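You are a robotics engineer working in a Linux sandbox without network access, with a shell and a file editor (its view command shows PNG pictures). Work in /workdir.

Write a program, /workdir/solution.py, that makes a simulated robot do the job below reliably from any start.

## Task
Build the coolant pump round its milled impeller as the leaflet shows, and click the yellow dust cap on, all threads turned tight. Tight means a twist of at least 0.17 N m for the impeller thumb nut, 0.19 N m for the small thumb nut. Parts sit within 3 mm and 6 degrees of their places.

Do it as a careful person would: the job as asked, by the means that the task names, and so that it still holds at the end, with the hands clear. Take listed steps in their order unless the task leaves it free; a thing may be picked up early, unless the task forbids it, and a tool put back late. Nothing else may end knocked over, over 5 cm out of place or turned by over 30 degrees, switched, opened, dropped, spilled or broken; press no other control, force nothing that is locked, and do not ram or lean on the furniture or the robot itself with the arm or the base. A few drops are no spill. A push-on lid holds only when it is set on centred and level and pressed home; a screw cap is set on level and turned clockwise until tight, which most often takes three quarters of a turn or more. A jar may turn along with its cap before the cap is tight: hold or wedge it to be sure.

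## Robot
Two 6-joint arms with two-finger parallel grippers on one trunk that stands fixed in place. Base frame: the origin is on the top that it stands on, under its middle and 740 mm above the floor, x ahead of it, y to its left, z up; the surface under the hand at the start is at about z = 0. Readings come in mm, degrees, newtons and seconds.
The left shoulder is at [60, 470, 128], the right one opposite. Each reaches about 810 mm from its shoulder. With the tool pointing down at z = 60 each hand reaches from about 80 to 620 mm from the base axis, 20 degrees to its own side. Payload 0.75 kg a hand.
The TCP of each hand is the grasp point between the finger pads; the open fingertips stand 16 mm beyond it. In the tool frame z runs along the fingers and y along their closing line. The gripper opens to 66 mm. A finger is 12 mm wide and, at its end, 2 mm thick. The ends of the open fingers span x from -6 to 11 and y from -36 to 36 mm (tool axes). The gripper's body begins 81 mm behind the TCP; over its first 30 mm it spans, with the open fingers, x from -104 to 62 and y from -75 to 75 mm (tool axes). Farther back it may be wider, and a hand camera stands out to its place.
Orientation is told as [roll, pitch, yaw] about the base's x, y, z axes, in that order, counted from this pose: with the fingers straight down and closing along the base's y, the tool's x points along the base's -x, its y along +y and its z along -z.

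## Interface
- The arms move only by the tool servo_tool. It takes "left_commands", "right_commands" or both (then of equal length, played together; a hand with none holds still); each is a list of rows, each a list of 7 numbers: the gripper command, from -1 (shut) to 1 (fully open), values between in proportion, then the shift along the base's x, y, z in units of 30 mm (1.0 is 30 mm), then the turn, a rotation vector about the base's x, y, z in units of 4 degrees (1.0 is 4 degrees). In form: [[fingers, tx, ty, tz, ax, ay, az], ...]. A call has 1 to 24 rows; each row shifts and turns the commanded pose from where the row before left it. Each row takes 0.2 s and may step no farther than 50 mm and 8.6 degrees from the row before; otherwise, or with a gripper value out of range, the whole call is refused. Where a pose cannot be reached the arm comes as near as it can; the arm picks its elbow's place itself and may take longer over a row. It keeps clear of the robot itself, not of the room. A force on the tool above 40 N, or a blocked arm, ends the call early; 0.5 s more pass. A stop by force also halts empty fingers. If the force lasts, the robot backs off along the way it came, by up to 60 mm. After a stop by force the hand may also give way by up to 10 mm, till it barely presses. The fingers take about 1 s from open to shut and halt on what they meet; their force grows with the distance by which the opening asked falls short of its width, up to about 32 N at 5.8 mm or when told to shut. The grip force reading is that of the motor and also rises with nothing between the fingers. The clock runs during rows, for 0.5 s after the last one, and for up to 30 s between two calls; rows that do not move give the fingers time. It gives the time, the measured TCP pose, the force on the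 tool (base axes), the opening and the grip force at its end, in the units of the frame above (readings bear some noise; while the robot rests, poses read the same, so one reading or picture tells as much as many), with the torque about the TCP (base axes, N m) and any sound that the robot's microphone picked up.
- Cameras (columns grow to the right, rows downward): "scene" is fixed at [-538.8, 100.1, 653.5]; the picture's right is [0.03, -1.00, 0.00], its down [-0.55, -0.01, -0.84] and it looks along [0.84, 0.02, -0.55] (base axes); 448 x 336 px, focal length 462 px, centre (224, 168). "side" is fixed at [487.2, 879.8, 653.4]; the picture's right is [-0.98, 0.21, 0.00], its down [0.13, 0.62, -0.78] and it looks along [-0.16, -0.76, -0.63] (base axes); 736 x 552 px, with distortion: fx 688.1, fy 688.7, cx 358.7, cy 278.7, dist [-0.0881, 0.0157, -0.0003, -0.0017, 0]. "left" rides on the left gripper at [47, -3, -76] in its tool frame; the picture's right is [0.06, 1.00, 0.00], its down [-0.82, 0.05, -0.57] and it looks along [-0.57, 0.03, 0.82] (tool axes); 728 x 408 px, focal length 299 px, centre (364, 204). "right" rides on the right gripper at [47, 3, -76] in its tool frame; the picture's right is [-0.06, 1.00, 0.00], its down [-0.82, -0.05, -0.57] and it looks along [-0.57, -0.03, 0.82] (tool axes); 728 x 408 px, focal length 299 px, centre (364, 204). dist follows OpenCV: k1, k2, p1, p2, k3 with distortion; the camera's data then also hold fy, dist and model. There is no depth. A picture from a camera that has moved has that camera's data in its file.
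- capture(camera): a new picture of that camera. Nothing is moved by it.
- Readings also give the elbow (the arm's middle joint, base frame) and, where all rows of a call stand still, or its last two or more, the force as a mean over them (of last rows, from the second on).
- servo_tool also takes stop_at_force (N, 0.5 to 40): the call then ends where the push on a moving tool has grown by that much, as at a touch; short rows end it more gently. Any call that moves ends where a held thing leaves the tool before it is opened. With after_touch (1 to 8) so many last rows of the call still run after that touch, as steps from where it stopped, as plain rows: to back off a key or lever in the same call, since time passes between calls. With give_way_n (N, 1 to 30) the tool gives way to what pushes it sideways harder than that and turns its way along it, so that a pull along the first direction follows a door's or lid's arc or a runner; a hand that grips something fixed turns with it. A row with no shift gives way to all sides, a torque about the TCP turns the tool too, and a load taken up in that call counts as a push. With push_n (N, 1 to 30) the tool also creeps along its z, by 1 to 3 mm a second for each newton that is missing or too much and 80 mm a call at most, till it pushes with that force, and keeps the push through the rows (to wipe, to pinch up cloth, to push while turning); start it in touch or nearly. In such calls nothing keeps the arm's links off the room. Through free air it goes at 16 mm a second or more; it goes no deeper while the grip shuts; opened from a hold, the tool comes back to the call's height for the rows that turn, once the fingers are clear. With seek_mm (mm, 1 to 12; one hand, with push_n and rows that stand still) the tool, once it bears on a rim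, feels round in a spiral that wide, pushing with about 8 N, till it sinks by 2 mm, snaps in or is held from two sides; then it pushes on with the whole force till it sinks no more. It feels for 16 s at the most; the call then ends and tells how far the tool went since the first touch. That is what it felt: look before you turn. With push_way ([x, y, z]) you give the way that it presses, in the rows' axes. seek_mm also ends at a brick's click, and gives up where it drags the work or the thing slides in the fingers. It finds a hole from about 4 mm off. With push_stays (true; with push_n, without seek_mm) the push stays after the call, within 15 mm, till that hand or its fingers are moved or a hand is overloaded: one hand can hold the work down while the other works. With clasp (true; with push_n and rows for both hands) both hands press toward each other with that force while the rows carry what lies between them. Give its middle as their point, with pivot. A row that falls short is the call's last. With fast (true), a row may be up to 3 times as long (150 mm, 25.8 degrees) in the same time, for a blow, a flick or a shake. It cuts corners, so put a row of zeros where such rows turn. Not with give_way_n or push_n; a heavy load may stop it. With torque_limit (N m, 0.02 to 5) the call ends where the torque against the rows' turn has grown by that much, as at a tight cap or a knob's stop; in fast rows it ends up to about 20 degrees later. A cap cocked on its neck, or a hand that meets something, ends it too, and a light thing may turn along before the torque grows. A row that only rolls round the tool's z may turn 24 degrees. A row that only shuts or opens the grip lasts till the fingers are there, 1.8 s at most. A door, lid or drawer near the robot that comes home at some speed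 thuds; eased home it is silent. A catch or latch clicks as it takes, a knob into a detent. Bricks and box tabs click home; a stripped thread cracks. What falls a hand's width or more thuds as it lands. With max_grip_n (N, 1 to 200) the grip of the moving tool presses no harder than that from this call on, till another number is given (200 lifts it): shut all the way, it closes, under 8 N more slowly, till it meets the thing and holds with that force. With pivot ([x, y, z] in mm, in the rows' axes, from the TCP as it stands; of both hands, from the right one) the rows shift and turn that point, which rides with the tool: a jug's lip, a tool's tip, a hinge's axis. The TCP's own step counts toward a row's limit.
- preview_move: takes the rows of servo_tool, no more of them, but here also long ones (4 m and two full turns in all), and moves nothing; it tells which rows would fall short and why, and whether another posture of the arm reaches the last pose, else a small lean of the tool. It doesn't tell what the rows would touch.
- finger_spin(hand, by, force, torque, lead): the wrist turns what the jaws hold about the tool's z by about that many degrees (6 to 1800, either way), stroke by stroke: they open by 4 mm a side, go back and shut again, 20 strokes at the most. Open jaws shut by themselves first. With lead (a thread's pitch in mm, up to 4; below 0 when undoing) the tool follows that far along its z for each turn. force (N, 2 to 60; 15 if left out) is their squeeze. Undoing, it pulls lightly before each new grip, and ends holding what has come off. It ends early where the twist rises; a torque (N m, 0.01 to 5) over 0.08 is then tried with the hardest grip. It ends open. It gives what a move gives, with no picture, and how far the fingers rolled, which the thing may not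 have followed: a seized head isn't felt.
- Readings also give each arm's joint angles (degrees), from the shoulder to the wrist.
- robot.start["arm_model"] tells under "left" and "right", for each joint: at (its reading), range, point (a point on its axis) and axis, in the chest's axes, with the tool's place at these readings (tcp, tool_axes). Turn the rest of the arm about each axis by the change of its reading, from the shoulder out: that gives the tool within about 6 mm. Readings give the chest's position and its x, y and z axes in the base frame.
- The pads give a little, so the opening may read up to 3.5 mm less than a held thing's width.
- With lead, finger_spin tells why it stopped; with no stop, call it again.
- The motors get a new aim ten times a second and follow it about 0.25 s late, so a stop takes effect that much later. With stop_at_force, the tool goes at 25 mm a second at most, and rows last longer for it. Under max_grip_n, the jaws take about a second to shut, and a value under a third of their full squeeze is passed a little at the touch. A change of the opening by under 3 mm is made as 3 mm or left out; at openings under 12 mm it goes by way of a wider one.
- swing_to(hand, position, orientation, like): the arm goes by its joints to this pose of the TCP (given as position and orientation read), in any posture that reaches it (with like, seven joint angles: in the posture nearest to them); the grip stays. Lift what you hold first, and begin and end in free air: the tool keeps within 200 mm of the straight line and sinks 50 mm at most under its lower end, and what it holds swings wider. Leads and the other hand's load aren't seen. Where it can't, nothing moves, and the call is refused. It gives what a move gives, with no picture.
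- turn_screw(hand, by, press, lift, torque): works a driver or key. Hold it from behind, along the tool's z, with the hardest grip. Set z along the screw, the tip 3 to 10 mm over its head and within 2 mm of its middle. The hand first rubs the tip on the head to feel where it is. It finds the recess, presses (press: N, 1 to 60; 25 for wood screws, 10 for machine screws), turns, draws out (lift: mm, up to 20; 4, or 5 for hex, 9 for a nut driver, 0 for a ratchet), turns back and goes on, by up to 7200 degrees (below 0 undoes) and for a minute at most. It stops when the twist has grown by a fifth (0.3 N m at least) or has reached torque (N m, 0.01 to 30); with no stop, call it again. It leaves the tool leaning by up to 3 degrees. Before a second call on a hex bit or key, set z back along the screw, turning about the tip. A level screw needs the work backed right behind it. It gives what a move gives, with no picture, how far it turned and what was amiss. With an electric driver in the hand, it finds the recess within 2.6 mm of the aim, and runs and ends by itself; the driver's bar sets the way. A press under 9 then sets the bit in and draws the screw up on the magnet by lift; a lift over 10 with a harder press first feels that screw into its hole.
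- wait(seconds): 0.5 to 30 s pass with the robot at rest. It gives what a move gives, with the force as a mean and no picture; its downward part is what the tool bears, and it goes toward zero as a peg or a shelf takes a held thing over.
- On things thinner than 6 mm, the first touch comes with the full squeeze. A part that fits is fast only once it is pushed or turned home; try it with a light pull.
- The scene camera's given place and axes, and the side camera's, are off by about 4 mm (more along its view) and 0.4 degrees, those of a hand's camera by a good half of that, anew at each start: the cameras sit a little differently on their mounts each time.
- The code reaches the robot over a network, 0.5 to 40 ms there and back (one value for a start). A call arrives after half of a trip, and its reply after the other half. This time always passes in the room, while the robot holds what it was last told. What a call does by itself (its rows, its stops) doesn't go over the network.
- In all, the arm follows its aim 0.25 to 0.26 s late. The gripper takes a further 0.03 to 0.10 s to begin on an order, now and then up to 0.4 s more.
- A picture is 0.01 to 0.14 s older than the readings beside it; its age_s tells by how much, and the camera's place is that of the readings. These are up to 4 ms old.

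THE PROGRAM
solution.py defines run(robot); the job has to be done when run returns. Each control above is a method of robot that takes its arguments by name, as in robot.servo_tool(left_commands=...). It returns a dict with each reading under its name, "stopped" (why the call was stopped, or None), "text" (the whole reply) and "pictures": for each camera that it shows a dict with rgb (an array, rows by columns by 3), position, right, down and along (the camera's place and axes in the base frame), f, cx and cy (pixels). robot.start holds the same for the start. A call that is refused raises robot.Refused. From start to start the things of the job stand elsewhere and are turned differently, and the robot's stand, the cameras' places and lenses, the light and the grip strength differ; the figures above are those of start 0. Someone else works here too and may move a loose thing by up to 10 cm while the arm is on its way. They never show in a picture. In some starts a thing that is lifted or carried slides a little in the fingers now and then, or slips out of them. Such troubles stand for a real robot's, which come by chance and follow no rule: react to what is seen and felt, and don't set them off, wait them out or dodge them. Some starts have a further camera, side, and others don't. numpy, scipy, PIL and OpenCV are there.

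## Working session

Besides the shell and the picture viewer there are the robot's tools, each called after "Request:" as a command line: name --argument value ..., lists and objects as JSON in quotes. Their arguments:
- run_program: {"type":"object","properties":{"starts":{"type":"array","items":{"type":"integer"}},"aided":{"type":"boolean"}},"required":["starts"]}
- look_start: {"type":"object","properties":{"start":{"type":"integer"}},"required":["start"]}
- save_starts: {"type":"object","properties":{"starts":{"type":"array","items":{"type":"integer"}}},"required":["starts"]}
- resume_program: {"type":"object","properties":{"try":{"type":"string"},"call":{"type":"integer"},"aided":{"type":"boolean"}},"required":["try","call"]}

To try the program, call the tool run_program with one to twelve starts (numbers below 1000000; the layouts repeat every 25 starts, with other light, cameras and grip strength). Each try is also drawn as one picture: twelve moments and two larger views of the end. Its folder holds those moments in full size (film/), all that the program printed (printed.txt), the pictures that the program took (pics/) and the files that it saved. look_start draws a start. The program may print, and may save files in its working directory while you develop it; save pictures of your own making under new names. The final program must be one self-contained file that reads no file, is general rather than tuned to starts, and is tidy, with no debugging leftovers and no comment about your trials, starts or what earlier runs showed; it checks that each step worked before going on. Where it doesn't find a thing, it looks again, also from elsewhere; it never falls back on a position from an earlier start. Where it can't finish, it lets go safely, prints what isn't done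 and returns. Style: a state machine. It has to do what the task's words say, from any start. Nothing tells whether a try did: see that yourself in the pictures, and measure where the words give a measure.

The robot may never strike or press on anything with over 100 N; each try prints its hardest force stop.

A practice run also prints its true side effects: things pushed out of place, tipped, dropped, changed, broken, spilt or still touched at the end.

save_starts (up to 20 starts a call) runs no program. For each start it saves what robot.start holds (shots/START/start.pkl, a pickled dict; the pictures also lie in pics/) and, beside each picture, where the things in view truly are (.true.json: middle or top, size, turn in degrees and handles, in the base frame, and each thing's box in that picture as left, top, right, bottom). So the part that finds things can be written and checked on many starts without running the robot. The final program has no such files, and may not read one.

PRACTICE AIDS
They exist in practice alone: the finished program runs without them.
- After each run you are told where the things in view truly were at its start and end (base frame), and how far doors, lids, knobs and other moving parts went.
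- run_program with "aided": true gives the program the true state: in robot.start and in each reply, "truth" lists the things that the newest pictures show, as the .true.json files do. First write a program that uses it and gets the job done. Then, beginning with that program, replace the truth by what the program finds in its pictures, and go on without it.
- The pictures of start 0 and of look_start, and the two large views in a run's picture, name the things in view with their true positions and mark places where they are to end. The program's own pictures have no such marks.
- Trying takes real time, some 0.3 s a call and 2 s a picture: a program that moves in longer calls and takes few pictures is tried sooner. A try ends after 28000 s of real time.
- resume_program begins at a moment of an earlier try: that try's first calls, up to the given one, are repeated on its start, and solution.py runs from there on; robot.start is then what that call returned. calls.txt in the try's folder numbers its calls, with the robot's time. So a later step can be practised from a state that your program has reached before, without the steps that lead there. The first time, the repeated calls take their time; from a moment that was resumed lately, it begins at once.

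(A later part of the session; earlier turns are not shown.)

```bash
cd /workdir; cat src/e_arm.py
```

```text
# ---------------------------------------------------------------------- arms

def spin(axis, angles):
    """Turns about the y (1) or z (2) axis, for an array of angles."""
    i, j = (axis + 1) % 3, (axis + 2) % 3
    a = np.radians(angles)
    R = np.zeros(a.shape + (3, 3))
    R[..., axis, axis] = 1
    R[..., i, i] = R[..., j, j] = np.cos(a)
    R[..., j, i] = np.sin(a)
    R[..., i, j] = -np.sin(a)
    return R


class Linkage:
    """An arm's ideal geometry. Its angles are waist, shoulder, elbow, roll, pitch and twist."""

    def __init__(self, model, chest):
        points = np.array(model["point"], float)
        self.shoulder = points[1] + chest
        upper = points[3] - points[1]
        self.upper = rot([0, -model["at"][1], 0]) @ [np.hypot(*upper[:2]) * np.sign(model["at"][1] + 11.2), 0, upper[2]]
        self.fore, self.hand = norm(points[5] - points[3]), norm(model["tcp"] - points[5])

    def joints(self, angles):
        """The elbow, the wrist and the tool's pose, for one set of angles or many."""
        a = np.moveaxis(np.asarray(angles, float), -1, 0)
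        waist = spin(2, a[0])
        forearm = waist @ spin(1, a[1] + a[2])
        elbow = self.shoulder + waist @ spin(1, a[1]) @ self.upper
        wrist = elbow + self.fore * forearm[..., 2]
        T = np.zeros(a[0].shape + (4, 4))
        T[..., :3, :3] = forearm @ spin(2, a[3]) @ spin(1, a[4]) @ spin(2, a[5])
        T[..., :3, 3], T[..., 3, 3] = wrist + self.hand * T[..., :3, 2], 1
        return elbow, wrist, T

    def forward(self, angles):
        return self.joints(angles)[2]

    def solve(self, T):
        """The angles for one pose or many; out of reach, the arm is stretched toward it."""
        x, y, z = np.moveaxis(T[..., :3, 3] - self.hand * T[..., :3, 2] - self.shoulder, -1, 0)
        span, upper, crook = np.sqrt(x * x + y * y + z * z), norm(self.upper), bearing(self.upper[::-2])
        bend = np.arccos(np.clip((span ** 2 - upper ** 2 - self.fore ** 2) / (2 * upper * self.fore), -1, 1))
        lean = np.arctan2(np.hypot(x, y), z) - np.arctan2(self.fore * np.sin(bend), upper + self.fore * np.cos(bend))
        waist, shoulder, elbow = np.degrees(np.arctan2(y, x)), np.degrees(lean) - crook, np.degrees(bend) + crook
        R = np.swapaxes(spin(2, waist) @ spin(1, shoulder + elbow), -1, -2) @ T[..., :3, :3]
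        wrist = np.degrees([np.arctan2(R[..., 1, 2], R[..., 0, 2]), np.arccos(np.clip(R[..., 2, 2], -1, 1)),
                            np.arctan2(R[..., 2, 1], -R[..., 2, 0])])
        return np.stack([waist, shoulder, elbow, *wrist], -1)


class Calibration:
    """A Kalman filter that learns, from pictures of the pedestal, where it stands and how the arms err.

    For each arm: six offsets of the joints, six of its foot, and six for the coarseness of the present
    readings. Then the pedestal's x, y and turn.
    """

    COARSE = 0.045
    SPREAD = [1.0, 0.5, 0.5, 2.0, 2.0, 4.0] + [1.2, 1.2, 1.0, 0.2, 0.2, 0.2] + [COARSE] * 6
    DRIFT = [0.01] * 6 + [0.03] * 3 + [0.005] * 3 + [0] * 6

    def __init__(self):
        self.state = np.zeros(39)
        self.doubt = np.diag(np.r_[self.SPREAD, self.SPREAD, 50, 50, 20] ** 2)

    def errors(self, arm, state=None):
        part = (self.state if state is None else state)[18 * arm.number:]
        foot = pose(arm.linkage.shoulder)
        return part[:6] + part[12:18], nudge(foot, part[6:12]) @ inverse(foot)

    def pedestal(self, state=None):
        x, y, turn = (self.state if state is None else state)[36:]
        return pose([x, y, 0], rot_z(turn))

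    def forget(self, numbers, values, spreads):
        self.state[numbers] = values
        self.doubt[numbers, :] = self.doubt[:, numbers] = 0
        self.doubt[numbers, numbers] = np.square(spreads)

    def pedestal_anew(self, T):
        self.forget([36, 37, 38], [T[0, 3], T[1, 3], bearing(T[:3, 0])], [50, 50, 20])

    def pedestal_nudged(self):
        self.doubt[36:, 36:] += np.diag([0.8, 0.8, 0.4]) ** 2

    def joints_moved(self, arm, moved):
        self.forget(18 * arm.number + 12 + np.flatnonzero(moved), 0, self.COARSE)

    def learn(self, arm, fit, gate):
        """Takes in a fit of the pedestal, unless it is too unlikely. Tells whether it did."""
        def miss(state):
            offsets, foot = self.errors(arm, state)
            camera = foot @ arm.linkage.forward(arm.angles + offsets) @ arm.mount
            return step_between(fit.T, inverse(camera) @ self.pedestal(state))

        noise = 2 * np.linalg.inv(fit.information) + np.diag([0.12, 0.12, 0.2, 0.06, 0.06, 0.04]) ** 2
        doubt = self.doubt + np.diag(np.r_[self.DRIFT, self.DRIFT, 0.05, 0.05, 0.03] ** 2)
        state, J = self.state, np.zeros((6, 39))
        for _ in range(3):
            now = miss(state)
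            for i in np.r_[18 * arm.number + np.arange(18), 36:39]:
                J[:, i] = (miss(state + 0.01 * (np.arange(39) == i)) - now) / 0.01
            news, weight = J @ (state - self.state) - now, np.linalg.inv(J @ doubt @ J.T + noise)
            gain = doubt @ J.T @ weight
            state = self.state + gain @ news
        if news @ weight @ news > gate:
            return False
        self.state, self.doubt = state, doubt - gain @ J @ doubt
        self.doubt = (self.doubt + self.doubt.T) / 2
        return True


class Trouble(Exception):
    """A move did not go as it should."""


class Dropped(Trouble):
    """The load has left the fingers."""


class Arm:
    """One arm. Poses are true ones, as far as the calibration knows; angles are those of the motors.

    A soft joint with friction rests off its aim: by its droop, and by its play times slack, which is
    1 or -1 after it has moved, less after its aim has turned back, and more while it presses on something.
    """

    FINE = np.array([0.04, 0.08, 0.05, 0.04, 0.04, 0.12])
    LOWEST = np.array([-172, -100, 30, -170, 10, -168])
    HIGHEST = np.array([172, 68, 168, 170, 122, 168])
    OPEN = 66.0

    def __init__(self, robot, hand, calibration):
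        self.robot, self.hand, self.calibration = robot, hand, calibration
        self.number = list(MOUNTS).index(hand)
        self.linkage = Linkage(robot.start["arm_model"][hand], np.array(robot.start["chest position"], float))
        self.angles, self.trim = np.zeros(6), np.zeros(6)       # trim is what the model of the droop misses
        self.opening, self.mount, self.calibrated = self.OPEN, MOUNTS[hand], False
        self.load, self.held = None, None       # the thing in the fingers, and its pose in the tool frame
        self.view = None                        # a picture with open fingers, for judging what others would show
        self.take_readings(robot.start)
        self.aim, self.adrift = self.angles + self.droop(self.angles), True

    def take_readings(self, reply):
        axes = Rotation.from_euler("xyz", reply[self.hand + "_orientation"], degrees=True).as_matrix() @ DOWN
        before, self.angles = self.angles, self.linkage.solve(pose(reply[self.hand + "_position"], axes))
        self.calibration.joints_moved(self, np.abs(self.angles - before) > self.FINE)
        self.width, self.reply = reply[self.hand + "_width"], reply

    def pose_at(self, angles):
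        offsets, foot = self.calibration.errors(self)
        return foot @ self.linkage.forward(angles + offsets)

    def angles_for(self, T):
        offsets, foot = self.calibration.errors(self)
        return self.linkage.solve(inverse(foot) @ T) - offsets

    def allows(self, angles):
        return ((angles > self.LOWEST) & (angles < self.HIGHEST)).all(-1)

    @property
    def pose(self):
        return self.pose_at(self.angles)

    def miss(self, T, point):
        """The way from a point of the tool to where it is at pose T."""
        return carry(T, point) - carry(self.pose, point)

    @property
    def torque(self):
        """The twist with which the hand's load resists a clockwise turn."""
        return -float(np.dot(self.reply[self.hand + "_wrist_torque"], self.linkage.forward(self.angles)[:3, 2]))

    def heard(self, sound):
        return any(line.startswith("heard") and sound in line for line in self.reply["text"].splitlines())

    @property
    def push(self):
        """The force with which the hand presses down."""
        return self.reply[self.hand + "_ft_force"][2]

    def droop(self, angles):
        elbow, wrist, T = self.linkage.joints(angles)
        elbow, wrist, tool = (norm((point - self.linkage.shoulder)[:2]) for point in (elbow, wrist, T[:3, 3]))
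        elbow *= np.sign(angles[1] + bearing(self.linkage.upper[::-2]))
        weight = self.load.kind.weight if self.load else 0
        return np.array([0, -0.0026 * wrist - weight * tool / 2300,
                         -0.00155 * (wrist - elbow) - weight * (tool - elbow) / 4000, 0, 0.05, 0])

    def play(self, angles):
        radius = norm((self.linkage.joints(angles)[1] - self.linkage.shoulder)[:2])
        return np.array([0.12, 0.25 + 0.0018 * radius, 0.5, 0.11, 0.26, 0.16])

    def aim_for(self, angles, slack):
        return angles + self.droop(angles) + self.trim + slack * self.play(angles)

    @property
    def slack(self):
        return (self.aim - self.aim_for(self.angles, 0)) / self.play(self.angles)

    def balls(self, angles, width, load=True):
        """The middles and radii of balls that fill the arm, the hand and its load, for a list of angles."""
        offsets, foot = self.calibration.errors(self)
        elbow, wrist, T = self.linkage.joints(np.asarray(angles) + offsets)
        hand = hand_balls(width)
        if load and self.load:
            part = self.load.kind.balls()
            hand = np.vstack([hand, np.c_[carry(self.held, part[:, :3]), part[:, 3]]])
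        along = np.linspace(0, 1, 6)[:, None]
        middles = np.concatenate([hand[:, :3] @ np.swapaxes(T[:, :3, :3], 1, 2) + T[:, None, :3, 3],
                                  elbow[:, None] * (1 - along) + wrist[:, None] * along], 1)
        return carry(foot, middles), np.r_[hand[:, 3], np.full(6, 38.0)]

    def look(self):
        return self.mounted(Picture(self.robot.capture(camera=self.hand)["pictures"][self.hand]))

    def mounted(self, picture, width=None):
        """Gives a picture of this hand's camera its place, and masks the fingers."""
        picture.camera, picture.doubt = self.pose @ self.mount, (2, 0.4, 0.4) if self.calibrated else (15, 4, 4)
        covered = np.zeros_like(picture.free)
        for outline in finger_outlines(width or self.width):
            cv2.fillPoly(covered, [np.round(picture.project(carry(inverse(self.mount), outline))).astype(np.int32)], 1)
        picture.free = 1 - cv2.dilate(covered, np.ones((7, 7), np.uint8))
        return picture

    def find_mount(self, picture):
        """Finds from the fingers' outlines how the camera sits on the hand."""
        fit = picture.fit(fingers_shape(self.width), inverse(MOUNTS[self.hand]), (2, 2, 2, 0.25, 0.25, 0.25),
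                          reaches=(20, 10, 5, 2.5, 1.5))
        if fit.share > 0.7:
            self.mount = inverse(fit.T)
        return fit.share > 0.7

    def anchor(self):
        """Makes the robot's aim known again after a call that ended early. The hand has to be in free air."""
        if self.adrift:
            aim = self.aim_for(self.angles, 0)
            T = self.linkage.forward(aim)
            orientation = Rotation.from_matrix(T[:3, :3] @ DOWN).as_euler("xyz", degrees=True)
            try:
                reply = self.robot.swing_to(hand=self.hand, position=T[:3, 3].tolist(), orientation=orientation.tolist(),
                                            like=list(self.reply[self.hand + "_joint angles"]))
            except self.robot.Refused:
                return
            self.take_readings(reply)
            self.aim, self.adrift = aim, bool(reply["stopped"])

    def rows(self, aims):
        poses = self.linkage.forward(np.array(aims))
        return [[self.opening / 33 - 1, *((B[:3, 3] - A[:3, 3]) / 30).tolist(),
                 *(rotvec(B[:3, :3] @ A[:3, :3].T) / 4).tolist()] for A, B in zip(poses, poses[1:])]

    def reaches(self, poses):
        """Asks the robot whether it can go through these poses."""
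        rows = self.rows([self.aim, *(self.angles_for(T) for T in poses)])
        return "fall short" not in self.robot.preview_move(**{self.hand + "_commands": rows})["text"]

    def send(self, aims, told=np.zeros(6), way=np.zeros(6), **options):
        """Takes the aim through a list of angles, so that the joints move as told, at last in the given way.

        Tells whether the call ran to its end.
        """
        start = self.angles
        reply = self.robot.servo_tool(**{self.hand + "_commands": self.rows([self.aim, *aims])}, **options)
        self.take_readings(reply)
        self.calibration.joints_moved(self, np.abs(told) > self.FINE)
        if reply["stopped"] or "short by" in reply["text"]:
            note("  stopped:", reply["stopped"] or reply["text"][reply["text"].index("short by") - 150:][:250], level=2 if options else 0)  #dbg
            self.aim, self.adrift = self.angles, True
            self.check_load()
            return False
        JOINTS.append((SPY.n, self.hand, self.aim, aims[-1], start, self.angles, told, self.trim, self.droop(self.angles), self.reply[self.hand + "_ft_force"], len(aims)))  #dbg
        self.aim = aims[-1]
        free = (np.abs(told) > 0.1) & (np.abs(self.angles - start - told) < 0.4 * np.abs(told))
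        limit = 0.1 + 0.4 * self.play(self.angles)
        self.trim = np.clip(self.trim + free * (self.aim - self.aim_for(self.angles, way)), -limit, limit)
        self.check_load()
        return True

    def check_load(self):
        if self.load and (self.width < 0.4 * self.load.kind.width or "held thing left" in (self.reply["stopped"] or "")):
            raise Dropped(f"the {self.load.kind.name} has slipped out of the fingers")

    def bridge(self, start, end, shift=46, turn=8):
        """Angles from start to end that lie a row apart at most."""
        step = step_between(*self.linkage.forward(np.array([start, end])))
        return list(np.linspace(start, end, int(max(norm(step[:3]) / shift, norm(step[3:]) / turn)) + 2)[1:])

    def follow(self, path):
        """Takes the joints through a list of angles, making up for the play wherever one turns back."""
        path = list(path)
        while path:
            start, slack, reached, aims = self.angles, np.clip(self.slack, -1, 1), self.angles, []
            while path and len(aims) < 20:
                step = path.pop(0) - reached
                moving = np.abs(step) > self.FINE
                slack, reached = np.where(moving, np.sign(step), slack), reached + step * moving
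                aims += self.bridge(aims[-1] if aims else self.aim, self.aim_for(reached, slack))
            if not self.send(aims[:24], reached - start, slack):
                return False
        return True

    def sweep(self, stations):
        """A smooth list of angles through the stations, a row apart."""
        stations = np.array([self.angles, *stations])
        fine = np.vstack([np.linspace(a, b, 12, endpoint=False) for a, b in zip(stations, stations[1:])] + [stations[-1]])
        poses = self.linkage.forward(fine)
        shifts = norm(np.diff(poses[:, :3, 3], axis=0), axis=1)
        turns = norm(rotvec(poses[1:, :3, :3] @ np.swapaxes(poses[:-1, :3, :3], 1, 2)), axis=1)
        rows = np.r_[0, np.cumsum(np.maximum(shifts / 40, turns / 7) + 1e-9)]
        marks = np.linspace(0, 1, int(rows[-1]) + 3)
        marks = rows[-1] * np.interp(marks, (0, marks[1], marks[-2], 1), (0, marks[1] / 2, (marks[-2] + 1) / 2, 1))
        return np.array([np.interp(marks[1:], rows, column) for column in fine.T]).T

    def glide(self, T, pace=12.0):
        """Goes to a pose along a straight line, by pace mm a row."""
        start = self.pose
        step = step_between(start, T)
        count = int(max(norm(step[:3]) / pace, norm(step[3:]) / 6)) + 1
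        return self.follow([self.angles_for(nudge(start, step * (k + 1) / count)) for k in range(count)])

    def rise(self, height, pace=10.0):
        """Goes straight up till the tool is that high."""
        goal = shifted(self.pose, [0, 0, height - self.pose[2, 3]])
        for _ in range(3):
            if self.pose[2, 3] < height - 5:
                self.glide(goal, pace)

    def creep(self, step, pace=3.0):
        """Shifts the tool without turning it. Only the waist's play is made up for, so that this
        is exact as long as the tool goes on sinking."""
        goal = self.angles_for(shifted(self.pose, step))
        now, then = self.linkage.forward(np.array([self.angles, goal]))[:, :3, 3]
        step, told, slack = then - now, goal - self.angles, self.slack[0]
        if abs(told[0]) > self.FINE[0] and np.sign(told[0]) * slack < 1:
            step += np.cross(UP, now - self.linkage.shoulder) * np.radians((np.sign(told[0]) - slack) * self.play(goal)[0])
        start, count = self.linkage.forward(self.aim), min(int(norm(step) / pace) + 1, 24)
        return self.send([self.linkage.solve(shifted(start, step * (k + 1) / count)) for k in range(count)],
                         told, np.sign(told))

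    def ease(self):
        """Takes back so much of the aim that the tool no longer presses."""
        self.send(self.bridge(self.aim, self.aim_for(self.angles, np.clip(self.slack, -0.9, 0.9)), shift=4))

    def twist(self, by, pace=23.0, **options):
        """Turns the last joint alone, by pace degrees a row; clockwise from above is positive."""
        calls = int(abs(by) / pace / 23) + 1
        turn = np.array([0, 0, 0, 0, 0, by / calls])
        return all(self.send(np.linspace(self.aim, self.aim + turn, int(abs(turn[5]) / pace) + 2)[1:], turn, np.sign(turn), **options)
                   for _ in range(calls))

    def seek(self, force):
        """Lets the robot feel round for the hole beneath the load, and push it in."""
        self.send([self.aim], push_n=force, seek_mm=3, push_way=[0, 0, -1])
        self.aim, self.adrift = self.aim_for(self.angles, 0), True

    def grip(self, opening, force=200):
        self.opening = float(np.clip(opening, 0, self.OPEN))
        self.send([self.aim], max_grip_n=force)
```

```bash
cd /workdir; cat src/i_job.py
```

```text
# ----------------------------------------------------------------------- job

class GiveUp(Exception):
    """The job cannot be finished."""


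class Job:
    """The state machine. Each state is a method that returns the next one."""

    TIGHT = 0.27        # N m

    def __init__(self, robot):
        self.robot, self.calibration = robot, Calibration()
        self.arms = [Arm(robot, hand, self.calibration) for hand in MOUNTS]
        self.room = Room(self.arms)
        self.planner, self.pedestal = Planner(self.arms, self.room), self.room.pedestal
        self.steps, self.tries, self.parked = list(STEPS), Counter(), []
        self.arm = self.thing = self.grasp = self.seat = self.last_place = None
        self.direct = False                 # whether the grasp serves for the seat
        self.turned, self.fast = 0.0, False  # how far a nut has been turned; whether it is tight, or the cap is home

    @property
    def step(self):
        return self.steps[0]

    def run(self, state=None):
        state = state or self.set_up
        try:
            while state:
                note_state(self, state)  #dbg
                try:
                    state = state()
                except (Trouble, self.robot.Refused) as trouble:
                    print(f"Trouble: {trouble}")
                    self.attempt("getting over trouble", 6)
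                    state = self.recover
        except GiveUp as reason:
            print(f"Giving up: {reason}")
            self.stand_down()
        print("Not done: " + ", ".join(step.kind.name for step in self.steps) if self.steps else "The pump is built.")

    def attempt(self, what, limit):
        self.tries[what] += 1
        if self.tries[what] > limit:
            raise GiveUp(f"{what} has failed {limit} times")

    # Moving and looking

    def travel(self, arm, goal):
        """Goes to a pose or to angles, after parking the other arm."""
        for other in self.arms:
            if other is not arm:
                self.park(other)
        self.parked = [other for other in self.parked if other is not arm]
        self.drive(arm, arm.angles_for(goal) if goal.ndim == 2 else goal)

    def drive(self, arm, angles):
        for _ in range(3):
            arm.anchor()
            if arm.follow(self.room.route(arm, angles)):
                return
            arm.rise(arm.pose[2, 3] + 30)
        raise Trouble(f"the {arm.hand} arm does not get through")

    def park(self, arm):
        if arm not in self.parked:
            arm.opening = arm.opening if arm.load else arm.OPEN
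            self.drive(arm, self.planner.parking(arm))
            self.parked.append(arm)

    def fixed_views(self):
        """New pictures of the fixed cameras, with both arms out of the way."""
        for arm in self.arms:
            self.park(arm)
        return [Picture(self.robot.capture(camera=name)["pictures"][name])
                for name in ("scene", "side") if name in self.robot.start["pictures"]]

    def look_round(self, hints):
        """A hand's picture of a piece of the table that has not been searched yet, if there is one."""
        arm, angles = self.planner.lookout(hints)
        if arm:
            self.travel(arm, angles)
            return arm.look()

    def see_pedestal(self, arm, picture, reach=0, least=0.33, if_hidden=False):
        """Improves the calibration by a picture of the pedestal. Tells whether it was seen where it is thought to be."""
        shape, T = self.pedestal.kind.shape, inverse(picture.camera) @ self.calibration.pedestal()
        screens = [(arm.load.kind.shape, inverse(arm.mount) @ arm.held)] if arm.load else []
        if reach < 20 and picture.visible_edges(shape, T, screens)[4].sum() < 18:
            note("  pedestal hidden")  #dbg
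            return if_hidden
        if reach > 10:
            fit = picture.search(shape, T, (30, 30, 10, 5, 5, 8), reach, range(-6, 7, 3), screens)
        else:
            fit = picture.fit(shape, T, (5, 5, 5, 2, 2, 2), screens=screens)
            if reach:
                fit = max(fit, picture.search(shape, T, (5, 5, 5, 2, 2, 2), reach, screens=screens), key=lambda f: f.worth)
        seen = fit.share > least and fit.count > 15 and self.calibration.learn(arm, fit, 60)
        note(f"  pedestal {seen} share {fit.share:.2f} n {fit.count:.0f}", step_between(T, fit.T), level=0 if not seen else 1 if reach else 2)  #dbg
        self.pedestal.T = self.calibration.pedestal()
        return seen

    def see_load(self, arm, picture, lifted=True):
        """Finds how the load sits in the fingers. Unless the picture speaks against it, it has hardly moved."""
        load, back = arm.load, inverse(arm.mount)

        def fit_from(held, spread, reaches):
            return picture.fit(load.kind.shape, back @ held, spread, reaches, axes=held[:3, :3])

        fit = fit_from(arm.held, (0.5, 0.4, 0.5, 0.6, 1, 0.6), (2, 1.5, 1.5))
        if lifted and fit.share < 0.9 * load.likeness:
            turns = [(0, 0), (-10, 0), (10, 0)] + [(0, -8), (0, 8)] * (load.kind.period > 0)
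            starts = [pose(TIP + (x, 0, z), rot([0, tip, 0])) @ pose(-TIP) @ arm.held @ pose(axes=rot_z(turn))
                      for x in (0, -3, 3, -6, 6) for z in (0, 3, -3, 6, 9) for tip, turn in turns]
            other = max((fit_from(held, (2, 0.5, 2, 1, 5, 2), (5, 3, 1.5, 1.5)) for held in starts), key=lambda f: f.worth)
            note(f"  load first {fit.share:.2f} other {other.share:.2f}", step_between(fit.T, other.T), level=1)  #dbg
            fit = other if other.worth > max(fit.worth + 0.05, 0.3) else fit
        note(f"  load share {fit.share:.2f}", step_between(back @ arm.held, fit.T), "w", arm.width, level=1 if norm(step_between(back @ arm.held, fit.T)) < 3 else 0)  #dbg
        arm.held, load.likeness = arm.mount @ fit.T, max(fit.share, 0.75)

    def see_seated(self, picture):
        """Where a picture shows the step's part at its seat or above it, if it does."""
        kind, back = self.step.kind, inverse(picture.camera)
        seat, screens = self.pedestal.T @ self.seat, [(self.pedestal.kind.shape, back @ self.pedestal.T)]
        spread = (1, 1, 1.5, 1.5, 1.5, 3 if kind.period else 0.1)
        fits = [picture.fit(kind.shape, back @ seat @ pose(UP * height), spread, (4, 2.5, 1.5, 1.5), screens)
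                for height in np.arange(0, self.step.entry + 3, 3)]
        fit = max(fits, key=lambda f: f.worth + 0.08 * (f is fits[0]))
        note(f" CHECK {kind.name} share {fit.share:.2f} n {fit.count:.0f}", step_between(back @ seat, fit.T), "seat", fits[0].share, "others", max(f.share for f in fits[2:]))  #dbg
        return picture.camera @ fit.T if fit.share > 0.45 else None

    def sink(self, arm, T, point, least=1.0):
        """Creeps till a point of the tool is as at pose T, going down by least at any rate."""
        way = arm.miss(T, point)
        way[2] = min(way[2], -least)
        if not arm.creep(way):
            raise Trouble("the hand was stopped on its way down")

    def over_seat(self, height):
        """The tool's pose with the load that high above its seat."""
        return self.calibration.pedestal() @ pose(UP * height) @ self.seat @ inverse(self.arm.held)

    def off_seat(self):
        """How far the load's foot lies from its seat."""
        return -self.arm.miss(self.over_seat(0), self.arm.held[:3, 3])

    def lower(self, way_left, slow_above, limit):
        """Creeps down, by short steps at either end, till the hand pushes with limit or something snaps.

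        way_left tells how far the load has to go; it is steered sideways only above slow_above.
        """
        arm = self.arm
        for _ in range(40):
            way = way_left()
            if arm.push > limit or way[2] > 4 or arm.heard("snap"):
                break
            down = 3 if -way[2] > slow_above - 4 else np.clip(-way[2] - 3, 3, 6)
            whole = arm.creep(np.r_[way[:2] * (-way[2] > slow_above), -down])
            note("  lower", down, -way_left() @ rot_z(arm.angles[0]), arm.reply[arm.hand + "_ft_force"], level=1 if arm.push > limit else 2)  #dbg
            if not whole:
                break

    def take_hold(self):
        """Shuts the fingers on the chosen thing. Tells whether they hold something of its width."""
        arm, thing, kind = self.arm, self.thing, self.step.kind
        arm.grip(0, kind.squeeze)
        if abs(arm.width - kind.width + 1) > 4:
            note("  wrong width", arm.width)  #dbg
            return False
        self.room.forget(thing)
        self.room.pins_left, thing.in_holder = self.room.pins_left - thing.in_holder, False
        arm.load, arm.held, thing.likeness = thing, inverse(arm.pose) @ thing.T, 0.75
        arm.held[1, 3] -= carry(arm.held @ self.grasp, tip_for(kind))[1]
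        self.see_load(arm, arm.look(), lifted=False)
        return True

    def let_go(self, opening):
        arm = self.arm
        arm.ease()
        arm.load = None
        arm.grip(opening)
        arm.rise(max(arm.pose[2, 3] + 40, 150 * (norm(arm.pose[:2, 3] - self.pedestal.T[:2, 3]) < 100)))

    # States

    def set_up(self):
        pictures = {name: Picture(data) for name, data in self.robot.start["pictures"].items()}
        for arm in self.arms:
            picture = pictures.pop(arm.hand, None)
            if picture is None or arm.width < arm.OPEN - 5:
                arm.grip(arm.OPEN)
                picture = arm.look()
            arm.find_mount(picture)
            arm.view = arm.mounted(picture)
        board, score = find_leaflet(list(pictures.values()))
        note("leaflet", board[:2, 3], bearing(board[:3, 0]), score)  #dbg
        self.room.add_leaflet(board)
        return self.find_pedestal

    def find_pedestal(self):
        self.attempt("finding the pedestal", 5)
        self.pedestal.T, self.room.searched[:] = None, False
        pictures = self.fixed_views()
        while all(pictures):
            found = [thing for picture in pictures for thing in sightings(picture, [self.pedestal.kind], self.room.fixtures)]
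            if found:
                self.pedestal.T = max(found, key=lambda thing: thing.likeness).T
                self.calibration.pedestal_anew(self.pedestal.T)
                for picture in pictures:
                    self.room.observe(picture)
                return self.calibrate
            self.room.observe(pictures[0])
            pictures = [self.look_round([(np.array([250, 0]), 250, 1)])]
        return self.find_pedestal

    def calibrate(self):
        """Each arm looks at the pedestal from three sides; once it knows its errors, one side will do."""
        for arm in [arm for arm in self.arms if not arm.calibrated] or [self.arm]:
            good, wanted = 0, 1 if arm.calibrated else 3
            for angles in self.planner.pedestal_views(arm):
                self.travel(arm, angles)
                picture = arm.look()
                good += self.see_pedestal(arm, picture, 15 if good else 60, least=0.4)
                if good == wanted:
                    break
            else:
                return self.find_pedestal
            arm.calibrated = True
            self.room.observe(arm.mounted(picture))
            note("offsets", arm.hand, self.calibration.errors(arm)[0], self.calibration.state[36:])  #dbg
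        return self.align if self.arm and self.arm.load else self.next_step

    def next_step(self):
        self.tries.clear()
        self.last_place, self.seat, self.turned, self.fast = None, None, 0.0, False
        return self.find if self.steps else self.finish

    def find(self):
        """Chooses the likeliest of the parts that the step may need."""
        things = [thing for thing in self.room.things if thing.kind is self.step.kind]
        if not things:
            return self.search
        near = self.arm.pose[:2, 3] if self.arm and self.last_place is not None else np.zeros(2)
        self.thing = max(things, key=lambda thing: thing.worth - norm(thing.T[:2, 3] - near) / 500)
        return self.approach

    def search(self):
        """Looks over the table, first with the fixed cameras, till the step's part is seen."""
        self.attempt(f"finding the {self.step.kind.name}", 6)
        room, kind = self.room, self.step.kind
        room.searched[:] = False
        hints = [(self.pedestal.T[:3, 3], 330, 1)] + [(self.last_place, 120, 4)] * (self.last_place is not None)
        hints += [(thing.T[:3, 3], 40, 20) for thing in room.things if thing.kind.colours == kind.colours and thing.scale < 0.7]
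        pictures = self.fixed_views()
        while all(pictures):
            for picture in pictures:
                room.observe(picture)
            if any(thing.kind is kind for thing in room.things):
                return self.find
            pictures = [self.look_round(hints)]
        return self.search

    def approach(self):
        """Hovers by the part till a picture confirms it and the best grasp lies straight ahead."""
        kind, hover = self.step.kind, None
        self.attempt(f"getting to the {kind.name}", 16)
        self.last_place = self.thing.T[:3, 3]
        for _ in range(4):
            cost, plan = self.planner.plan(self.thing, self.step, self.arm if hover is not None else None)
            if plan is None:
                break
            arm, self.grasp, self.direct = plan
            note(f" plan {arm.hand} lean {np.degrees(np.arcsin(self.grasp[2, 0])):.0f} direct {self.direct} cost {cost:.0f}", arm.angles_for(self.thing.T @ self.grasp), self.thing.T[:3, 3], level=1 if hover is not None else 0)  #dbg
            T = self.thing.T @ self.grasp
            if hover is not None and arm is self.arm and norm(step_between(hover, T)) < 20:
                if arm.reaches([T @ pose(-30 * UP), T]):
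                    return self.pick
                self.planner.banned.append((arm, T))
                continue
            self.arm, hover, arm.opening = arm, T, arm.OPEN
            self.travel(arm, self.planner.hover(arm, self.thing, T))
            seen = [thing for thing in self.room.observe(arm.look()) if thing.kind is kind and thing.likeness > 0.42]
            if not seen:
                break
            if self.thing not in seen and self.thing in self.room.things and kind is not NUT:
                self.room.forget(self.thing)
            self.thing = min(seen, key=lambda thing: norm(thing.T[:3, 3] - self.thing.T[:3, 3]))
        else:
            return self.approach
        self.room.forget(self.thing)
        return self.find

    def pick(self):
        arm, thing, kind = self.arm, self.thing, self.step.kind
        self.attempt(f"gripping the {kind.name}", 8)
        tip, deep = tip_for(kind), kind.height - kind.grip_z

        def short_of_grasp(distance):
            return thing.T @ self.grasp @ pose(-distance * UP)

        arm.opening = opening_for(kind)
        arm.glide(short_of_grasp(deep + 32))
        arm.glide(short_of_grasp(deep + 22))
        self.sink(arm, short_of_grasp(deep + 10), tip)
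        picture = arm.look()
        start = inverse(picture.camera) @ thing.T
        spread = (2, 2, 0.5, 2, 2, 0.1) if kind is PIN else (5, 5, 1.5, 0.4, 0.4, 5 if kind.period else 0.1)
        screens = [(other.kind.shape, inverse(picture.camera) @ other.T) for other in self.room.things if other.kind is HOLDER]
        fit = picture.search(kind.shape, start, spread, 6, screens=screens)
        note(f"  spot share {fit.share:.2f}", step_between(start, fit.T), level=1)  #dbg
        if fit.share < 0.4:
            return self.approach
        thing.T = picture.camera @ fit.T if kind is PIN else level(picture.camera @ fit.T)
        for distance in (deep + 3, deep / 2 + 1, 2.5, 0.3):
            self.sink(arm, short_of_grasp(distance), tip, 0.3)
        miss = step_between(short_of_grasp(0), arm.pose)
        note("  at grasp", miss, level=1)  #dbg
        if norm(arm.miss(short_of_grasp(0), tip)) > 3.5 or not self.take_hold():
            arm.grip(opening_for(kind))
            arm.glide(short_of_grasp(deep + 30))
            return self.approach
        arm.rise(arm.pose[2, 3] + 50, 8)
        self.see_load(arm, arm.look())
        return self.align if self.direct else self.set_down

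    def set_down(self):
        """Puts the load on a free piece of the table, to take it anew from there."""
        arm = self.arm
        self.attempt(f"moving the {self.step.kind.name}", 5)
        thing, place = arm.load, self.planner.resting_place(arm, self.step)
        if place is None:
            raise GiveUp("there is no free place on the table")
        self.seat = None
        self.travel(arm, pose(UP * 50) @ place @ inverse(arm.held))
        self.see_load(arm, arm.look())
        arm.glide(pose(UP * 22) @ place @ inverse(arm.held))
        self.lower(lambda: -UP * (arm.pose @ arm.held)[2, 3], 50, min(arm.push, 6) + 6)
        T = level(arm.pose @ arm.held)
        note("  set down at", T[:3, 3], arm.push)  #dbg
        thing.T = pose(T[:3, 3] * [1, 1, 0], T[:3, :3] if thing.kind.period else None)
        self.let_go(opening_for(thing.kind) - 4)
        self.room.things.append(thing)
        self.thing = thing
        return self.approach

    def align(self):
        """Brings the load just over what guides it, watching the pedestal on the way down."""
        arm, step = self.arm, self.step
        self.attempt(f"lining up the {step.kind.name}", 10)
        costs = self.planner.seat_costs(arm, step, inverse(arm.held)[None], elbow=35)[0]
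        if costs.min() > NEVER / 2 or step.pitch and abs(arm.held[2, 2]) < np.cos(np.radians(4)):
            return self.set_down
        self.seat = step.seats[costs.argmin()]
        high = max(step.entry + 40, STUD_TOP + 20 - self.seat[2, 3])
        self.travel(arm, self.planner.overview(arm, self.over_seat(high)))
        picture = arm.look()
        self.see_load(arm, picture)
        self.calibration.pedestal_nudged()
        if not self.see_pedestal(arm, picture, 15):
            self.calibration.pedestal_anew(self.pedestal.T)
            if not self.see_pedestal(arm, picture, 80, least=0.4):
                return self.find_pedestal
        if norm(self.off_seat()[:2]) > 12:
            self.travel(arm, self.over_seat(high))
        arm.glide(self.over_seat(step.entry + 28))
        arm.glide(self.over_seat(step.entry + 20))
        for height in (14, 9, 5, 2):
            self.sink(arm, self.over_seat(step.entry + height), arm.held[:3, 3])
            if height < 10:
                picture = arm.look()
                if height == 5:
                    self.see_load(arm, picture)
                if not self.see_pedestal(arm, picture, 8 * (height == 9), if_hidden=True):
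                    return self.back_off
            note("  off", height, (self.off_seat() - UP * (step.entry + height)) @ rot_z(arm.angles[0]), rotvec((arm.pose @ inverse(self.over_seat(0)))[:3, :3]), level=1 if height == 2 else 2)  #dbg
        return self.insert if norm(self.off_seat()[:2]) < 1.15 + 0.1 * self.tries[f"lining up the {step.kind.name}"] else self.back_off

    def back_off(self):
        self.arm.rise(self.over_seat(self.step.entry + 38)[2, 3], 6)
        return self.align

    def insert(self):
        """Lowers the load to where it rests; if it catches on a rim, the hand feels round for the way in."""
        arm, step = self.arm, self.step
        limit, slack = min(arm.push, 6) + step.push, min(3.2, (step.entry - step.rest) / 2 + 0.3)
        for last in (False, True):
            self.lower(lambda: -self.off_seat() + UP * step.rest, step.entry - step.rest, limit)
            if self.off_seat()[2] < step.rest + slack:
                self.fast = arm.heard("snap")
                return self.screw if step.pitch else self.press if step.kind is CAP and not self.fast else self.release
            if not last:
                arm.seek(step.push + 4)
                note("  sought", self.off_seat(), arm.reply[arm.hand + "_ft_force"], arm.reply["text"][:400])  #dbg
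        return self.back_off

    def screw(self):
        """Turns a nut down, stroke by stroke and slowly toward the end, till it is tight."""
        arm, step, kind = self.arm, self.step, self.step.kind
        arm.load, easy = None, 360 * step.rest / step.pitch
        for _ in range(16):
            start, free = arm.angles[5], True
            for end, pace in ((min(start + easy - self.turned, 150), 23), (150, 5)):
                if free and end > arm.angles[5] + 5:
                    free = arm.twist(end - arm.angles[5], pace, torque_limit=0.12)
            self.turned += arm.angles[5] - start
            note(f"  stroke {self.turned:.0f} tip", carry(inverse(self.pedestal.T @ self.seat) @ arm.pose, tip_for(kind)), f"j6 {arm.angles[5]:.0f} w {arm.width} Tq {arm.torque:.2f}", arm.reply[arm.hand + "_ft_force"], arm.slack, level=1)  #dbg
            if abs(arm.width - kind.width + 1) > 4:
                raise Trouble(f"the fingers have lost the {kind.name}")
            if (not free or arm.torque > 0.12) and self.tighten():
                self.fast = True
                return self.release
            arm.ease()
            arm.grip(kind.width + 9)
            arm.twist(-150 - arm.angles[5])
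            tip = carry(inverse(self.pedestal.T @ self.seat) @ arm.pose, tip_for(kind))
            height = max(step.rest * (1 - self.turned / easy), 0) + kind.grip_z
            way = (self.pedestal.T @ self.seat)[:3, :3] @ (UP * height - tip)
            if norm(way[:2]) > 2.5 or tip[2] < 0.5:
                note("  recentre", way, level=1)  #dbg
                arm.glide(shifted(arm.pose, way * [1, 1, 0.5]))
            elif way[2] < -2.5:
                note("  follow down", way, level=1)  #dbg
                arm.creep(way)
            arm.grip(0)
        raise GiveUp(f"the {kind.name} does not get tight")

    def tighten(self):
        """Turns on in small steps while the twist grows. Tells whether it has reached its mark."""
        arm, last = self.arm, 0.0
        for count in range(16):
            if arm.angles[5] > 165:
                break
            arm.twist(2.5)
            twist, last = (arm.torque + last) / 2, arm.torque
            note(f"  tighten j6 {arm.angles[5]:.1f} Tq {arm.torque:.3f}", level=1)  #dbg
            if twist > self.TIGHT or count == 15 and twist > 0.21:
                return True
            if count > 3 and twist < 0.07:
                break
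        return False

    def press(self):
        """Lets the cap go and pushes it home with the shut fingertips."""
        arm, kind = self.arm, self.step.kind
        note("  cap rests", self.off_seat())  #dbg
        top = carry(self.pedestal.T @ self.seat, UP * kind.height)
        self.let_go(let_go_at(kind))
        arm.grip(0)
        arm.glide(shifted(arm.pose, top + 18 * UP - carry(arm.pose, TIP)))
        self.lower(lambda: top - carry(arm.pose, TIP), 6, 32)
        self.fast = arm.heard("snap") or carry(arm.pose, TIP)[2] < top[2] + 2.3
        return self.release

    def release(self):
        self.let_go(let_go_at(self.step.kind))
        return self.check

    def check(self):
        """Looks, from elsewhere too if need be, whether the part sits on its seat."""
        arm, step, kind = self.arm, self.step, self.step.kind
        for angles in [None, *self.planner.pedestal_views(arm)[:3]]:
            if angles is not None:
                arm.opening = arm.OPEN
                self.travel(arm, angles)
            picture = arm.look()
            self.calibration.pedestal_nudged()
            T = self.see_seated(picture) if self.see_pedestal(arm, picture, 15) else None
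            if T is not None:
                break
        else:
            self.last_place, self.seat, self.fast = self.pedestal.T[:3, 3], None, False
            return self.find
        note_truth(self)  #dbg
        if T[2, 3] > self.seat[2, 3] + 3.5 or (step.pitch or kind is CAP) and not self.fast:
            self.thing.T = T
            return self.retake
        self.pedestal.kind.shape = self.pedestal.kind.shape.joined(kind.shape, bearing(self.seat[:3, 0]), self.seat[2, 3], self.seat[:2, 3], 0.5)
        self.steps.pop(0)
        return self.next_step

    def retake(self):
        """Grips a part anew that is on the pedestal but not home."""
        arm, kind = self.arm, self.step.kind
        self.attempt(f"seating the {kind.name}", 4)
        T, deep = self.thing.T @ self.grasp, kind.height - kind.grip_z
        arm.opening, self.fast = let_go_at(kind) + 2, False
        self.travel(arm, shifted(T, UP * max(deep + 35, 150 - T[2, 3])))
        self.see_pedestal(arm, arm.look(), 15)
        arm.glide(shifted(T, UP * (deep + 20)))
        for height in (deep + 10, deep + 3, deep / 2 + 1, 2.5, 0.3):
            self.sink(arm, shifted(T, UP * height), tip_for(kind), 0.3)
        return self.insert if self.take_hold() else self.release

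    def recover(self):
        """Gets the hand into free air after trouble, and starts the step over."""
        for arm in self.arms:
            if arm.load and arm.width < 0.4 * arm.load.kind.width:
                self.last_place, arm.load = arm.pose[:3, 3], None
            if arm not in self.parked:
                if not arm.load:
                    arm.grip(max(arm.opening, arm.width + 8))
                arm.rise(max(arm.pose[2, 3] + 20, 150))
        if self.pedestal.T is None or not all(arm.calibrated for arm in self.arms):
            return self.find_pedestal
        return self.align if self.arm and self.arm.load else self.find if self.seat is None else self.check

    def finish(self):
        for arm in self.arms:
            self.park(arm)

    def stand_down(self):
        """Puts down what is held and clears the hands, as far as that can be done."""
        self.tries.clear()
        for action in [self.set_down] * bool(self.arm and self.arm.load) + [self.recover, self.finish]:
            with contextlib.suppress(Trouble, GiveUp, self.robot.Refused):
                action()


def run(robot):
    Job(robot).run()
```

```bash
cd /workdir; cat src/f_sight.py src/g_room.py
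```

```text
# --------------------------------------------------------------------- sight

LEAFLET, LEAFLET_LEAN = leaflet_shape(), pose(axes=rot([-30, 0, 0]))


class Thing:
    """A part at a pose, with how like it it looked and at how many pixels a mm."""

    def __init__(self, kind, T, likeness=1.0, scale=1.0, in_holder=False):
        self.kind, self.T, self.likeness, self.scale, self.in_holder = kind, T, likeness, scale, in_holder

    @property
    def worth(self):
        return self.likeness * min(self.scale, 1.5) ** 0.5

    def overlaps(self, other):
        small, large = sorted((self.kind.radius, other.kind.radius))
        return norm(self.T[:2, 3] - other.T[:2, 3]) < 0.6 * large + 0.4 * small + 5 / min(self.scale, other.scale)


def hidden(points, eye, screens, margin=3):
    result = np.zeros(len(points), bool)
    for shape, T in screens:
        result |= shape.hides(carry(inverse(T), points), carry(inverse(T), eye), margin)
    return result


def find_leaflet(pictures):
    """Where the leaflet's board stands: there, its outline has paper inside and none outside."""
    x, y, turn = np.meshgrid(np.arange(250, 800, 12), np.arange(-450, 450, 12), np.arange(-170, -9, 4), indexing="ij")
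    places = np.c_[x.ravel(), y.ravel(), turn.ravel()].astype(np.float32)
    for fine in (False, True):
        score = sum(leaflet_score(picture, places, 8 if fine else 16) for picture in pictures)
        best = places[score.argmax()]
        places = best + np.array(list(itertools.product(range(-15, 16, 3), range(-15, 16, 3), range(-4, 5))), np.float32)
    return pose([*best[:2], 0], rot_z(best[2])), score.max()


def leaflet_score(picture, places, margin):
    paper = (picture.colours == WHITE) * np.clip(picture.tone[..., 0] / np.percentile(picture.tone[..., 0], 95), 0, 1) ** 2
    known = ((picture.colours != BLACK) & (picture.free > 0)).astype(np.float32)
    image = cv2.copyMakeBorder(np.dstack([paper * known, known]).astype(np.float32), 1, 1, 1, 1, cv2.BORDER_CONSTANT)
    points = LEAFLET.points[::1 if margin < 10 else 2]
    inward = np.cross(LEAFLET.tangents, [0, -1, 0])[::1 if margin < 10 else 2] * margin
    back, score = inverse(picture.camera).astype(np.float32), np.zeros(len(places), np.float32)
    c, s = np.cos(np.radians(places[:, 2])), np.sin(np.radians(places[:, 2]))

    def read(point):
        x, y, z = carry(LEAFLET_LEAN, point).astype(np.float32)
        seen = np.c_[places[:, 0] + c * x - s * y, places[:, 1] + s * x + c * y, 0 * c + z] @ back[:3, :3].T + back[:3, 3]
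        u, v = np.clip(picture.project(seen) + 1.5, 0, [picture.width + 1, picture.height + 1]).astype(int).T
        return image[v, u].T

    for point, step in zip(points, inward):
        (inside, inside_known), (outside, outside_known) = read(point + step), read(point - step)
        score += (inside - outside) * inside_known * outside_known + 0.3 * (inside - 0.5 * inside_known)
    return score / len(points)


def patches(picture):
    """Middles, sizes and colours of the patches that stand out from the table."""
    for colours in ([WHITE, BLACK, YELLOW, GREEN, BLUE], [WHITE, GREEN], [WHITE], [BLACK], [YELLOW], [BLUE]):
        mask = np.isin(picture.colours, colours).astype(np.uint8) & picture.free
        mask = cv2.morphologyEx(cv2.morphologyEx(mask, cv2.MORPH_CLOSE, np.ones((3, 3))), cv2.MORPH_OPEN, np.ones((3, 3)))
        count, labels, stats, middles = cv2.connectedComponentsWithStats(mask)
        for i in range(1, count):
            left, top, width, height, area = stats[i]
            if area >= 25:
                window = np.s_[top:top + height, left:left + width]
                yield middles[i], area, np.bincount(picture.colours[window][labels[window] == i], minlength=6) / area


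def silhouette(picture, kind, T):
    """The colours within a part's outline and just round it, and the share of the part that is in view."""
    eye = carry(inverse(T), picture.camera[:3, 3])
    shadow = -eye[:2] * kind.height / max(eye[2] - kind.height, 20)
    side = np.linspace(-1, 1, 28) * (1.35 * kind.radius + 0.6 * norm(shadow) + 3)
    ground = np.array([(x + shadow[0] / 2, y + shadow[1] / 2, -0.01) for x in side for y in side])
    inside = kind.shape.hides(ground, eye, margin=0)
    fringe = ~kind.shape.hides(ground, eye, margin=2) & kind.shape.hides(ground, eye, margin=4 + kind.radius / 6)
    pixels = picture.project(carry(inverse(picture.camera) @ T, ground))
    within = picture.colours_at(pixels[inside])
    return within, picture.colours_at(pixels[fringe]), len(within) / max(inside.sum(), 1)


def likeness(picture, kind, fit):
    """How much a fitted part looks the part, from 0 to 1."""
    within, around, shown = silhouette(picture, kind, picture.camera @ fit.T)
    if shown < 0.55 or len(around) < 4:
        return 0.0
    if kind is PIN:     # it mirrors the table
        return fit.share * (around == TABLE).mean()
    return fit.share * np.isin(within, kind.colours).mean() ** 0.5 * (1 - np.isin(around, kind.colours).mean()) * shown ** 0.3


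def sight(picture, kind, place, reach, turns=None):
    """The best fit of a kind of part that stands on the table within reach mm of a pose."""
    T = inverse(picture.camera) @ place
    scale = picture.scale_at(place[:3, 3])
    fit = picture.search(kind.shape, T, (20, 20, *picture.doubt, 10 if kind.period else 0.1), 2 + reach * scale,
                         turns or range(0, kind.period or 1, 6), tries=6 if kind.period == 360 else 3)
    return Thing(kind, level(picture.camera @ fit.T), likeness(picture, kind, fit), scale)


def sightings(picture, kinds, screens, expected=()):
    """The parts of these kinds that a picture shows, the likeliest first."""
    eye, tried = picture.camera[:3, 3], []
    found = [sight(picture, thing.kind, shifted(thing.T, -UP * thing.T[2, 3]), 12) for thing in expected]
    for middle, area, shares in patches(picture):
        for kind in kinds:
            place = picture.on_plane(middle, kind.height / 2)
            scale = picture.scale_at(place)
            size = area / scale ** 2 / kind.radius ** 2
            if GREEN in kind.colours:
                fits = shares[GREEN] > 0.01 and shares[WHITE] > 0.2 and 0.1 < size < 4
            else:
                fits = shares[kind.colours].sum() > 0.4 and 0.4 < size < 7.5 - min(kind.radius, 45) / 9
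            if (fits and scale * kind.radius > 3.5 and eye[2] > 0.55 * norm(place[:2] - eye[:2]) and norm(place[:2]) < 800
                    and not any(other is kind and norm(place - spot) < 0.3 * kind.radius for other, spot in tried)
                    and not hidden([place], eye, screens)[0]):
                tried.append((kind, place))
                found.append(sight(picture, kind, pose(place * [1, 1, 0]), kind.radius * (0.5 + 0.5 * (GREEN in kind.colours))))
    chosen = []
    for thing in sorted(found, key=lambda thing: -thing.likeness - thing.kind.radius / 300):
        bulky = [(other.kind.shape, other.T) for other in chosen if other.kind.radius > 2 * thing.kind.radius]
        if (thing.likeness > 0.33 and not any(thing.overlaps(other) for other in chosen)
                and not hidden([thing.T[:3, 3] + UP * thing.kind.height / 2], eye, bulky)[0]):
            chosen.append(thing)
    return chosen


def pins_in(picture, holder, likely):
    """The pins that stand in a holder. Where the picture cannot tell, they are taken to be there if that is likely."""
    back, pins = inverse(picture.camera), []
    for x in POCKETS:
        T = holder.T @ pose([x, 0, POCKET_FLOOR])
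        fit = picture.fit(PIN.shape, back @ T, (0.6, 0.6, 0.2, 2, 2, 0.1), (2.5, 1.5, 1.5), [(HOLDER.shape, back @ holder.T)])
        note(f"  pin share {fit.share:.2f} n {fit.count:.0f} scale {holder.scale:.2f}", level=2)  #dbg
        if likely and (fit.count < 10 or holder.scale < 1.1):
            pins.append(Thing(PIN, T, 0.3, holder.scale, True))
        elif fit.share > 0.45:
            pins.append(Thing(PIN, picture.camera @ fit.T, fit.share, holder.scale, True))
    return pins


# ---------------------------------------------------------------------- room

def solid(cylinders=(), boxes=()):
    shape = Shape()
    shape.cylinders, shape.boxes = list(cylinders), list(boxes)
    return shape


class Room:
    """What stands where, and ways for the arms that keep clear of it."""

    CELL = 15
    CELLS = np.stack(np.meshgrid(np.arange(-330, 751, CELL), np.arange(-690, 751, CELL), [0.0], indexing="ij"), -1)[:, :, 0]

    def __init__(self, arms):
        self.things, self.pins_left = [], len(POCKETS)
        self.pedestal = Thing(Kind("pedestal", pedestal_shape(), [GREEN, WHITE], 100, PLATE, 360), None)
        self.bare = np.zeros(self.CELLS.shape[:2], bool)        # where the table's top has been seen
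        self.searched = np.zeros_like(self.bare)                # what has been seen well since a search began
        self.fixtures = [(solid([(0, 0, 45, 0, 0, 40), (0, 0, 32, 0, 40, 95)]), pose()),
                         (solid([(0, 0, 22, 0, 0, 600)]), pose([0, 0, 70], rot([0, -18.4, 0])))]
        self.fixtures += [(solid([(0, 0, 105, 0, 0, 20), (0, 0, 80, 0, 20, 150), (-135, 0, 50, 0, 0, 50)]),
                           pose(arm.linkage.shoulder * [1, 1, 0])) for arm in arms]

    def add_leaflet(self, T):
        """Enters the leaflet's board, its foot, and the wall behind it."""
        self.fixtures += [(solid(boxes=[(0, 0, 0, 218, 8, 0, 312)]), T @ LEAFLET_LEAN),
                          (solid(boxes=[(0, 100, 0, 215, 100, 0, 3), (0, 830, 0, 1200, 600, 0, 1200)]), T)]

    def screens(self):
        return self.fixtures + [(self.pedestal.kind.shape, self.pedestal.T)] * (self.pedestal.T is not None)

    def forget(self, thing):
        self.things = [other for other in self.things if other is not thing]

    def in_view(self, picture, points, least_scale):
        """Which points a picture shows, steeply and large enough."""
        eye, scale = picture.camera[:3, 3], picture.scale_at(points)
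        seen = carry(inverse(picture.camera), points)
        shown = (seen[:, 2] > 60) & (scale > least_scale) & (eye[2] > 0.6 * norm(points[:, :2] - eye[:2], axis=1))
        shown[shown] = picture.shows(picture.project(seen[shown]), 8)
        shown[shown] = ~hidden(points[shown], eye, self.screens(), 10)
        return shown

    def observe(self, picture):
        """Takes in the loose parts that a picture shows, and forgets those that it shows to be gone. Returns the former."""
        cells = self.CELLS.reshape(-1, 3)
        shown = self.in_view(picture, cells, 0.3)
        colours = picture.colours_at(picture.project(carry(inverse(picture.camera), cells[shown])))
        self.bare.reshape(-1)[np.flatnonzero(shown)[colours == TABLE]] = True
        self.searched.reshape(-1)[shown & (picture.scale_at(cells) > 0.7)] = True
        expected = [thing for thing in self.things if not thing.in_holder
                    and self.in_view(picture, thing.T[None, :3, 3], min(0.8 * thing.scale, 1.0))[0]]
        for thing in expected:
            within = silhouette(picture, thing.kind, thing.T)[0]
            if thing.kind is not PIN and len(within) and (within == TABLE).mean() > 0.9:
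                self.forget(thing)
        seen = sightings(picture, LOOSE, self.screens(), expected)
        for new in list(seen):
            rivals = [thing for thing in self.things if not thing.in_holder and thing.overlaps(new)]
            if new.scale > 1.2 and new.likeness > 0.5 or all(new.worth > 0.8 * thing.worth for thing in rivals):
                self.things = [thing for thing in self.things if thing not in rivals] + [new]
                if new.kind is HOLDER and new.likeness > 0.45:
                    pins = pins_in(picture, new, self.pins_left > 0)
                    self.things = [thing for thing in self.things if not thing.in_holder] + pins
                    seen += pins
        note_sightings(picture, seen)  #dbg
        return [thing for thing in seen if thing in self.things]

    def gap(self, middles, radii, but=()):
        """For each set of balls, how near it comes to anything."""
        least = np.full(len(middles), 100.0)
        low, high = middles.min((0, 1)) - 200, middles.max((0, 1)) + 200
        near = [(thing.kind.shape, thing.T) for thing in self.things
                if thing not in but and (thing.T[:3, 3] > low).all() and (thing.T[:3, 3] < high).all()]
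        for shape, T in self.screens() + near:
            least = np.minimum(least, (shape.gap(carry(inverse(T), middles)) - radii).min(1))
        return least

    def clearance(self, arm, angles, width, but=(), load=True):
        return self.gap(*arm.balls(angles, width, load), but=but)

    def route(self, arm, goal):
        """The shortest of a few ways to the angles goal that keeps clear and high, or else the clearest."""
        def raised(angles, height, radius):
            T = arm.linkage.forward(angles)
            T[2, 3] = max(T[2, 3], height)
            wrist = T[:3, 3] - arm.linkage.hand * T[:3, 2] - arm.linkage.shoulder
            now = norm(wrist[:2])
            wanted = min(max(now, 190), radius, np.sqrt(max(588 ** 2 - wrist[2] ** 2, 1e4)))
            return arm.linkage.solve(shifted(T, np.r_[wrist[:2] * (wanted / now - 1), 0]))

        def gaps(path):
            middles, radii = arm.balls(path, arm.width if arm.load else max(arm.width, arm.opening))
            return np.minimum(self.gap(middles, radii), (middles[..., 2] - radii).min(1) - 40)

        ends, best = gaps([arm.angles, goal]), (np.inf, None, 0)
        for height, radius in itertools.product((0, 140, 200, 260, 330), (600, 400, 300, 200)):
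            stations = [raised(arm.angles, height, 600), raised(arm.angles, height, radius),
                        raised(goal, height, radius), raised(goal, height, 600), goal]
            path = arm.sweep(stations if height or radius < 600 else [goal])
            if len(path) < best[0]:
                steps, free = np.arange(len(path)), gaps(path)
                wanted = np.minimum(45, np.minimum(ends[0] + 8 * steps, ends[1] + 8 * steps[::-1]))
                best = min(best, (len(path) + 4 * max((wanted - free).max(), 0), path, free.min()), key=lambda way: way[0])
        note(f"  route gap {best[2]:.0f} ends", ends, level=0 if best[2] < min(*ends, 25) - 5 else 3)  #dbg
        return best[1]
```

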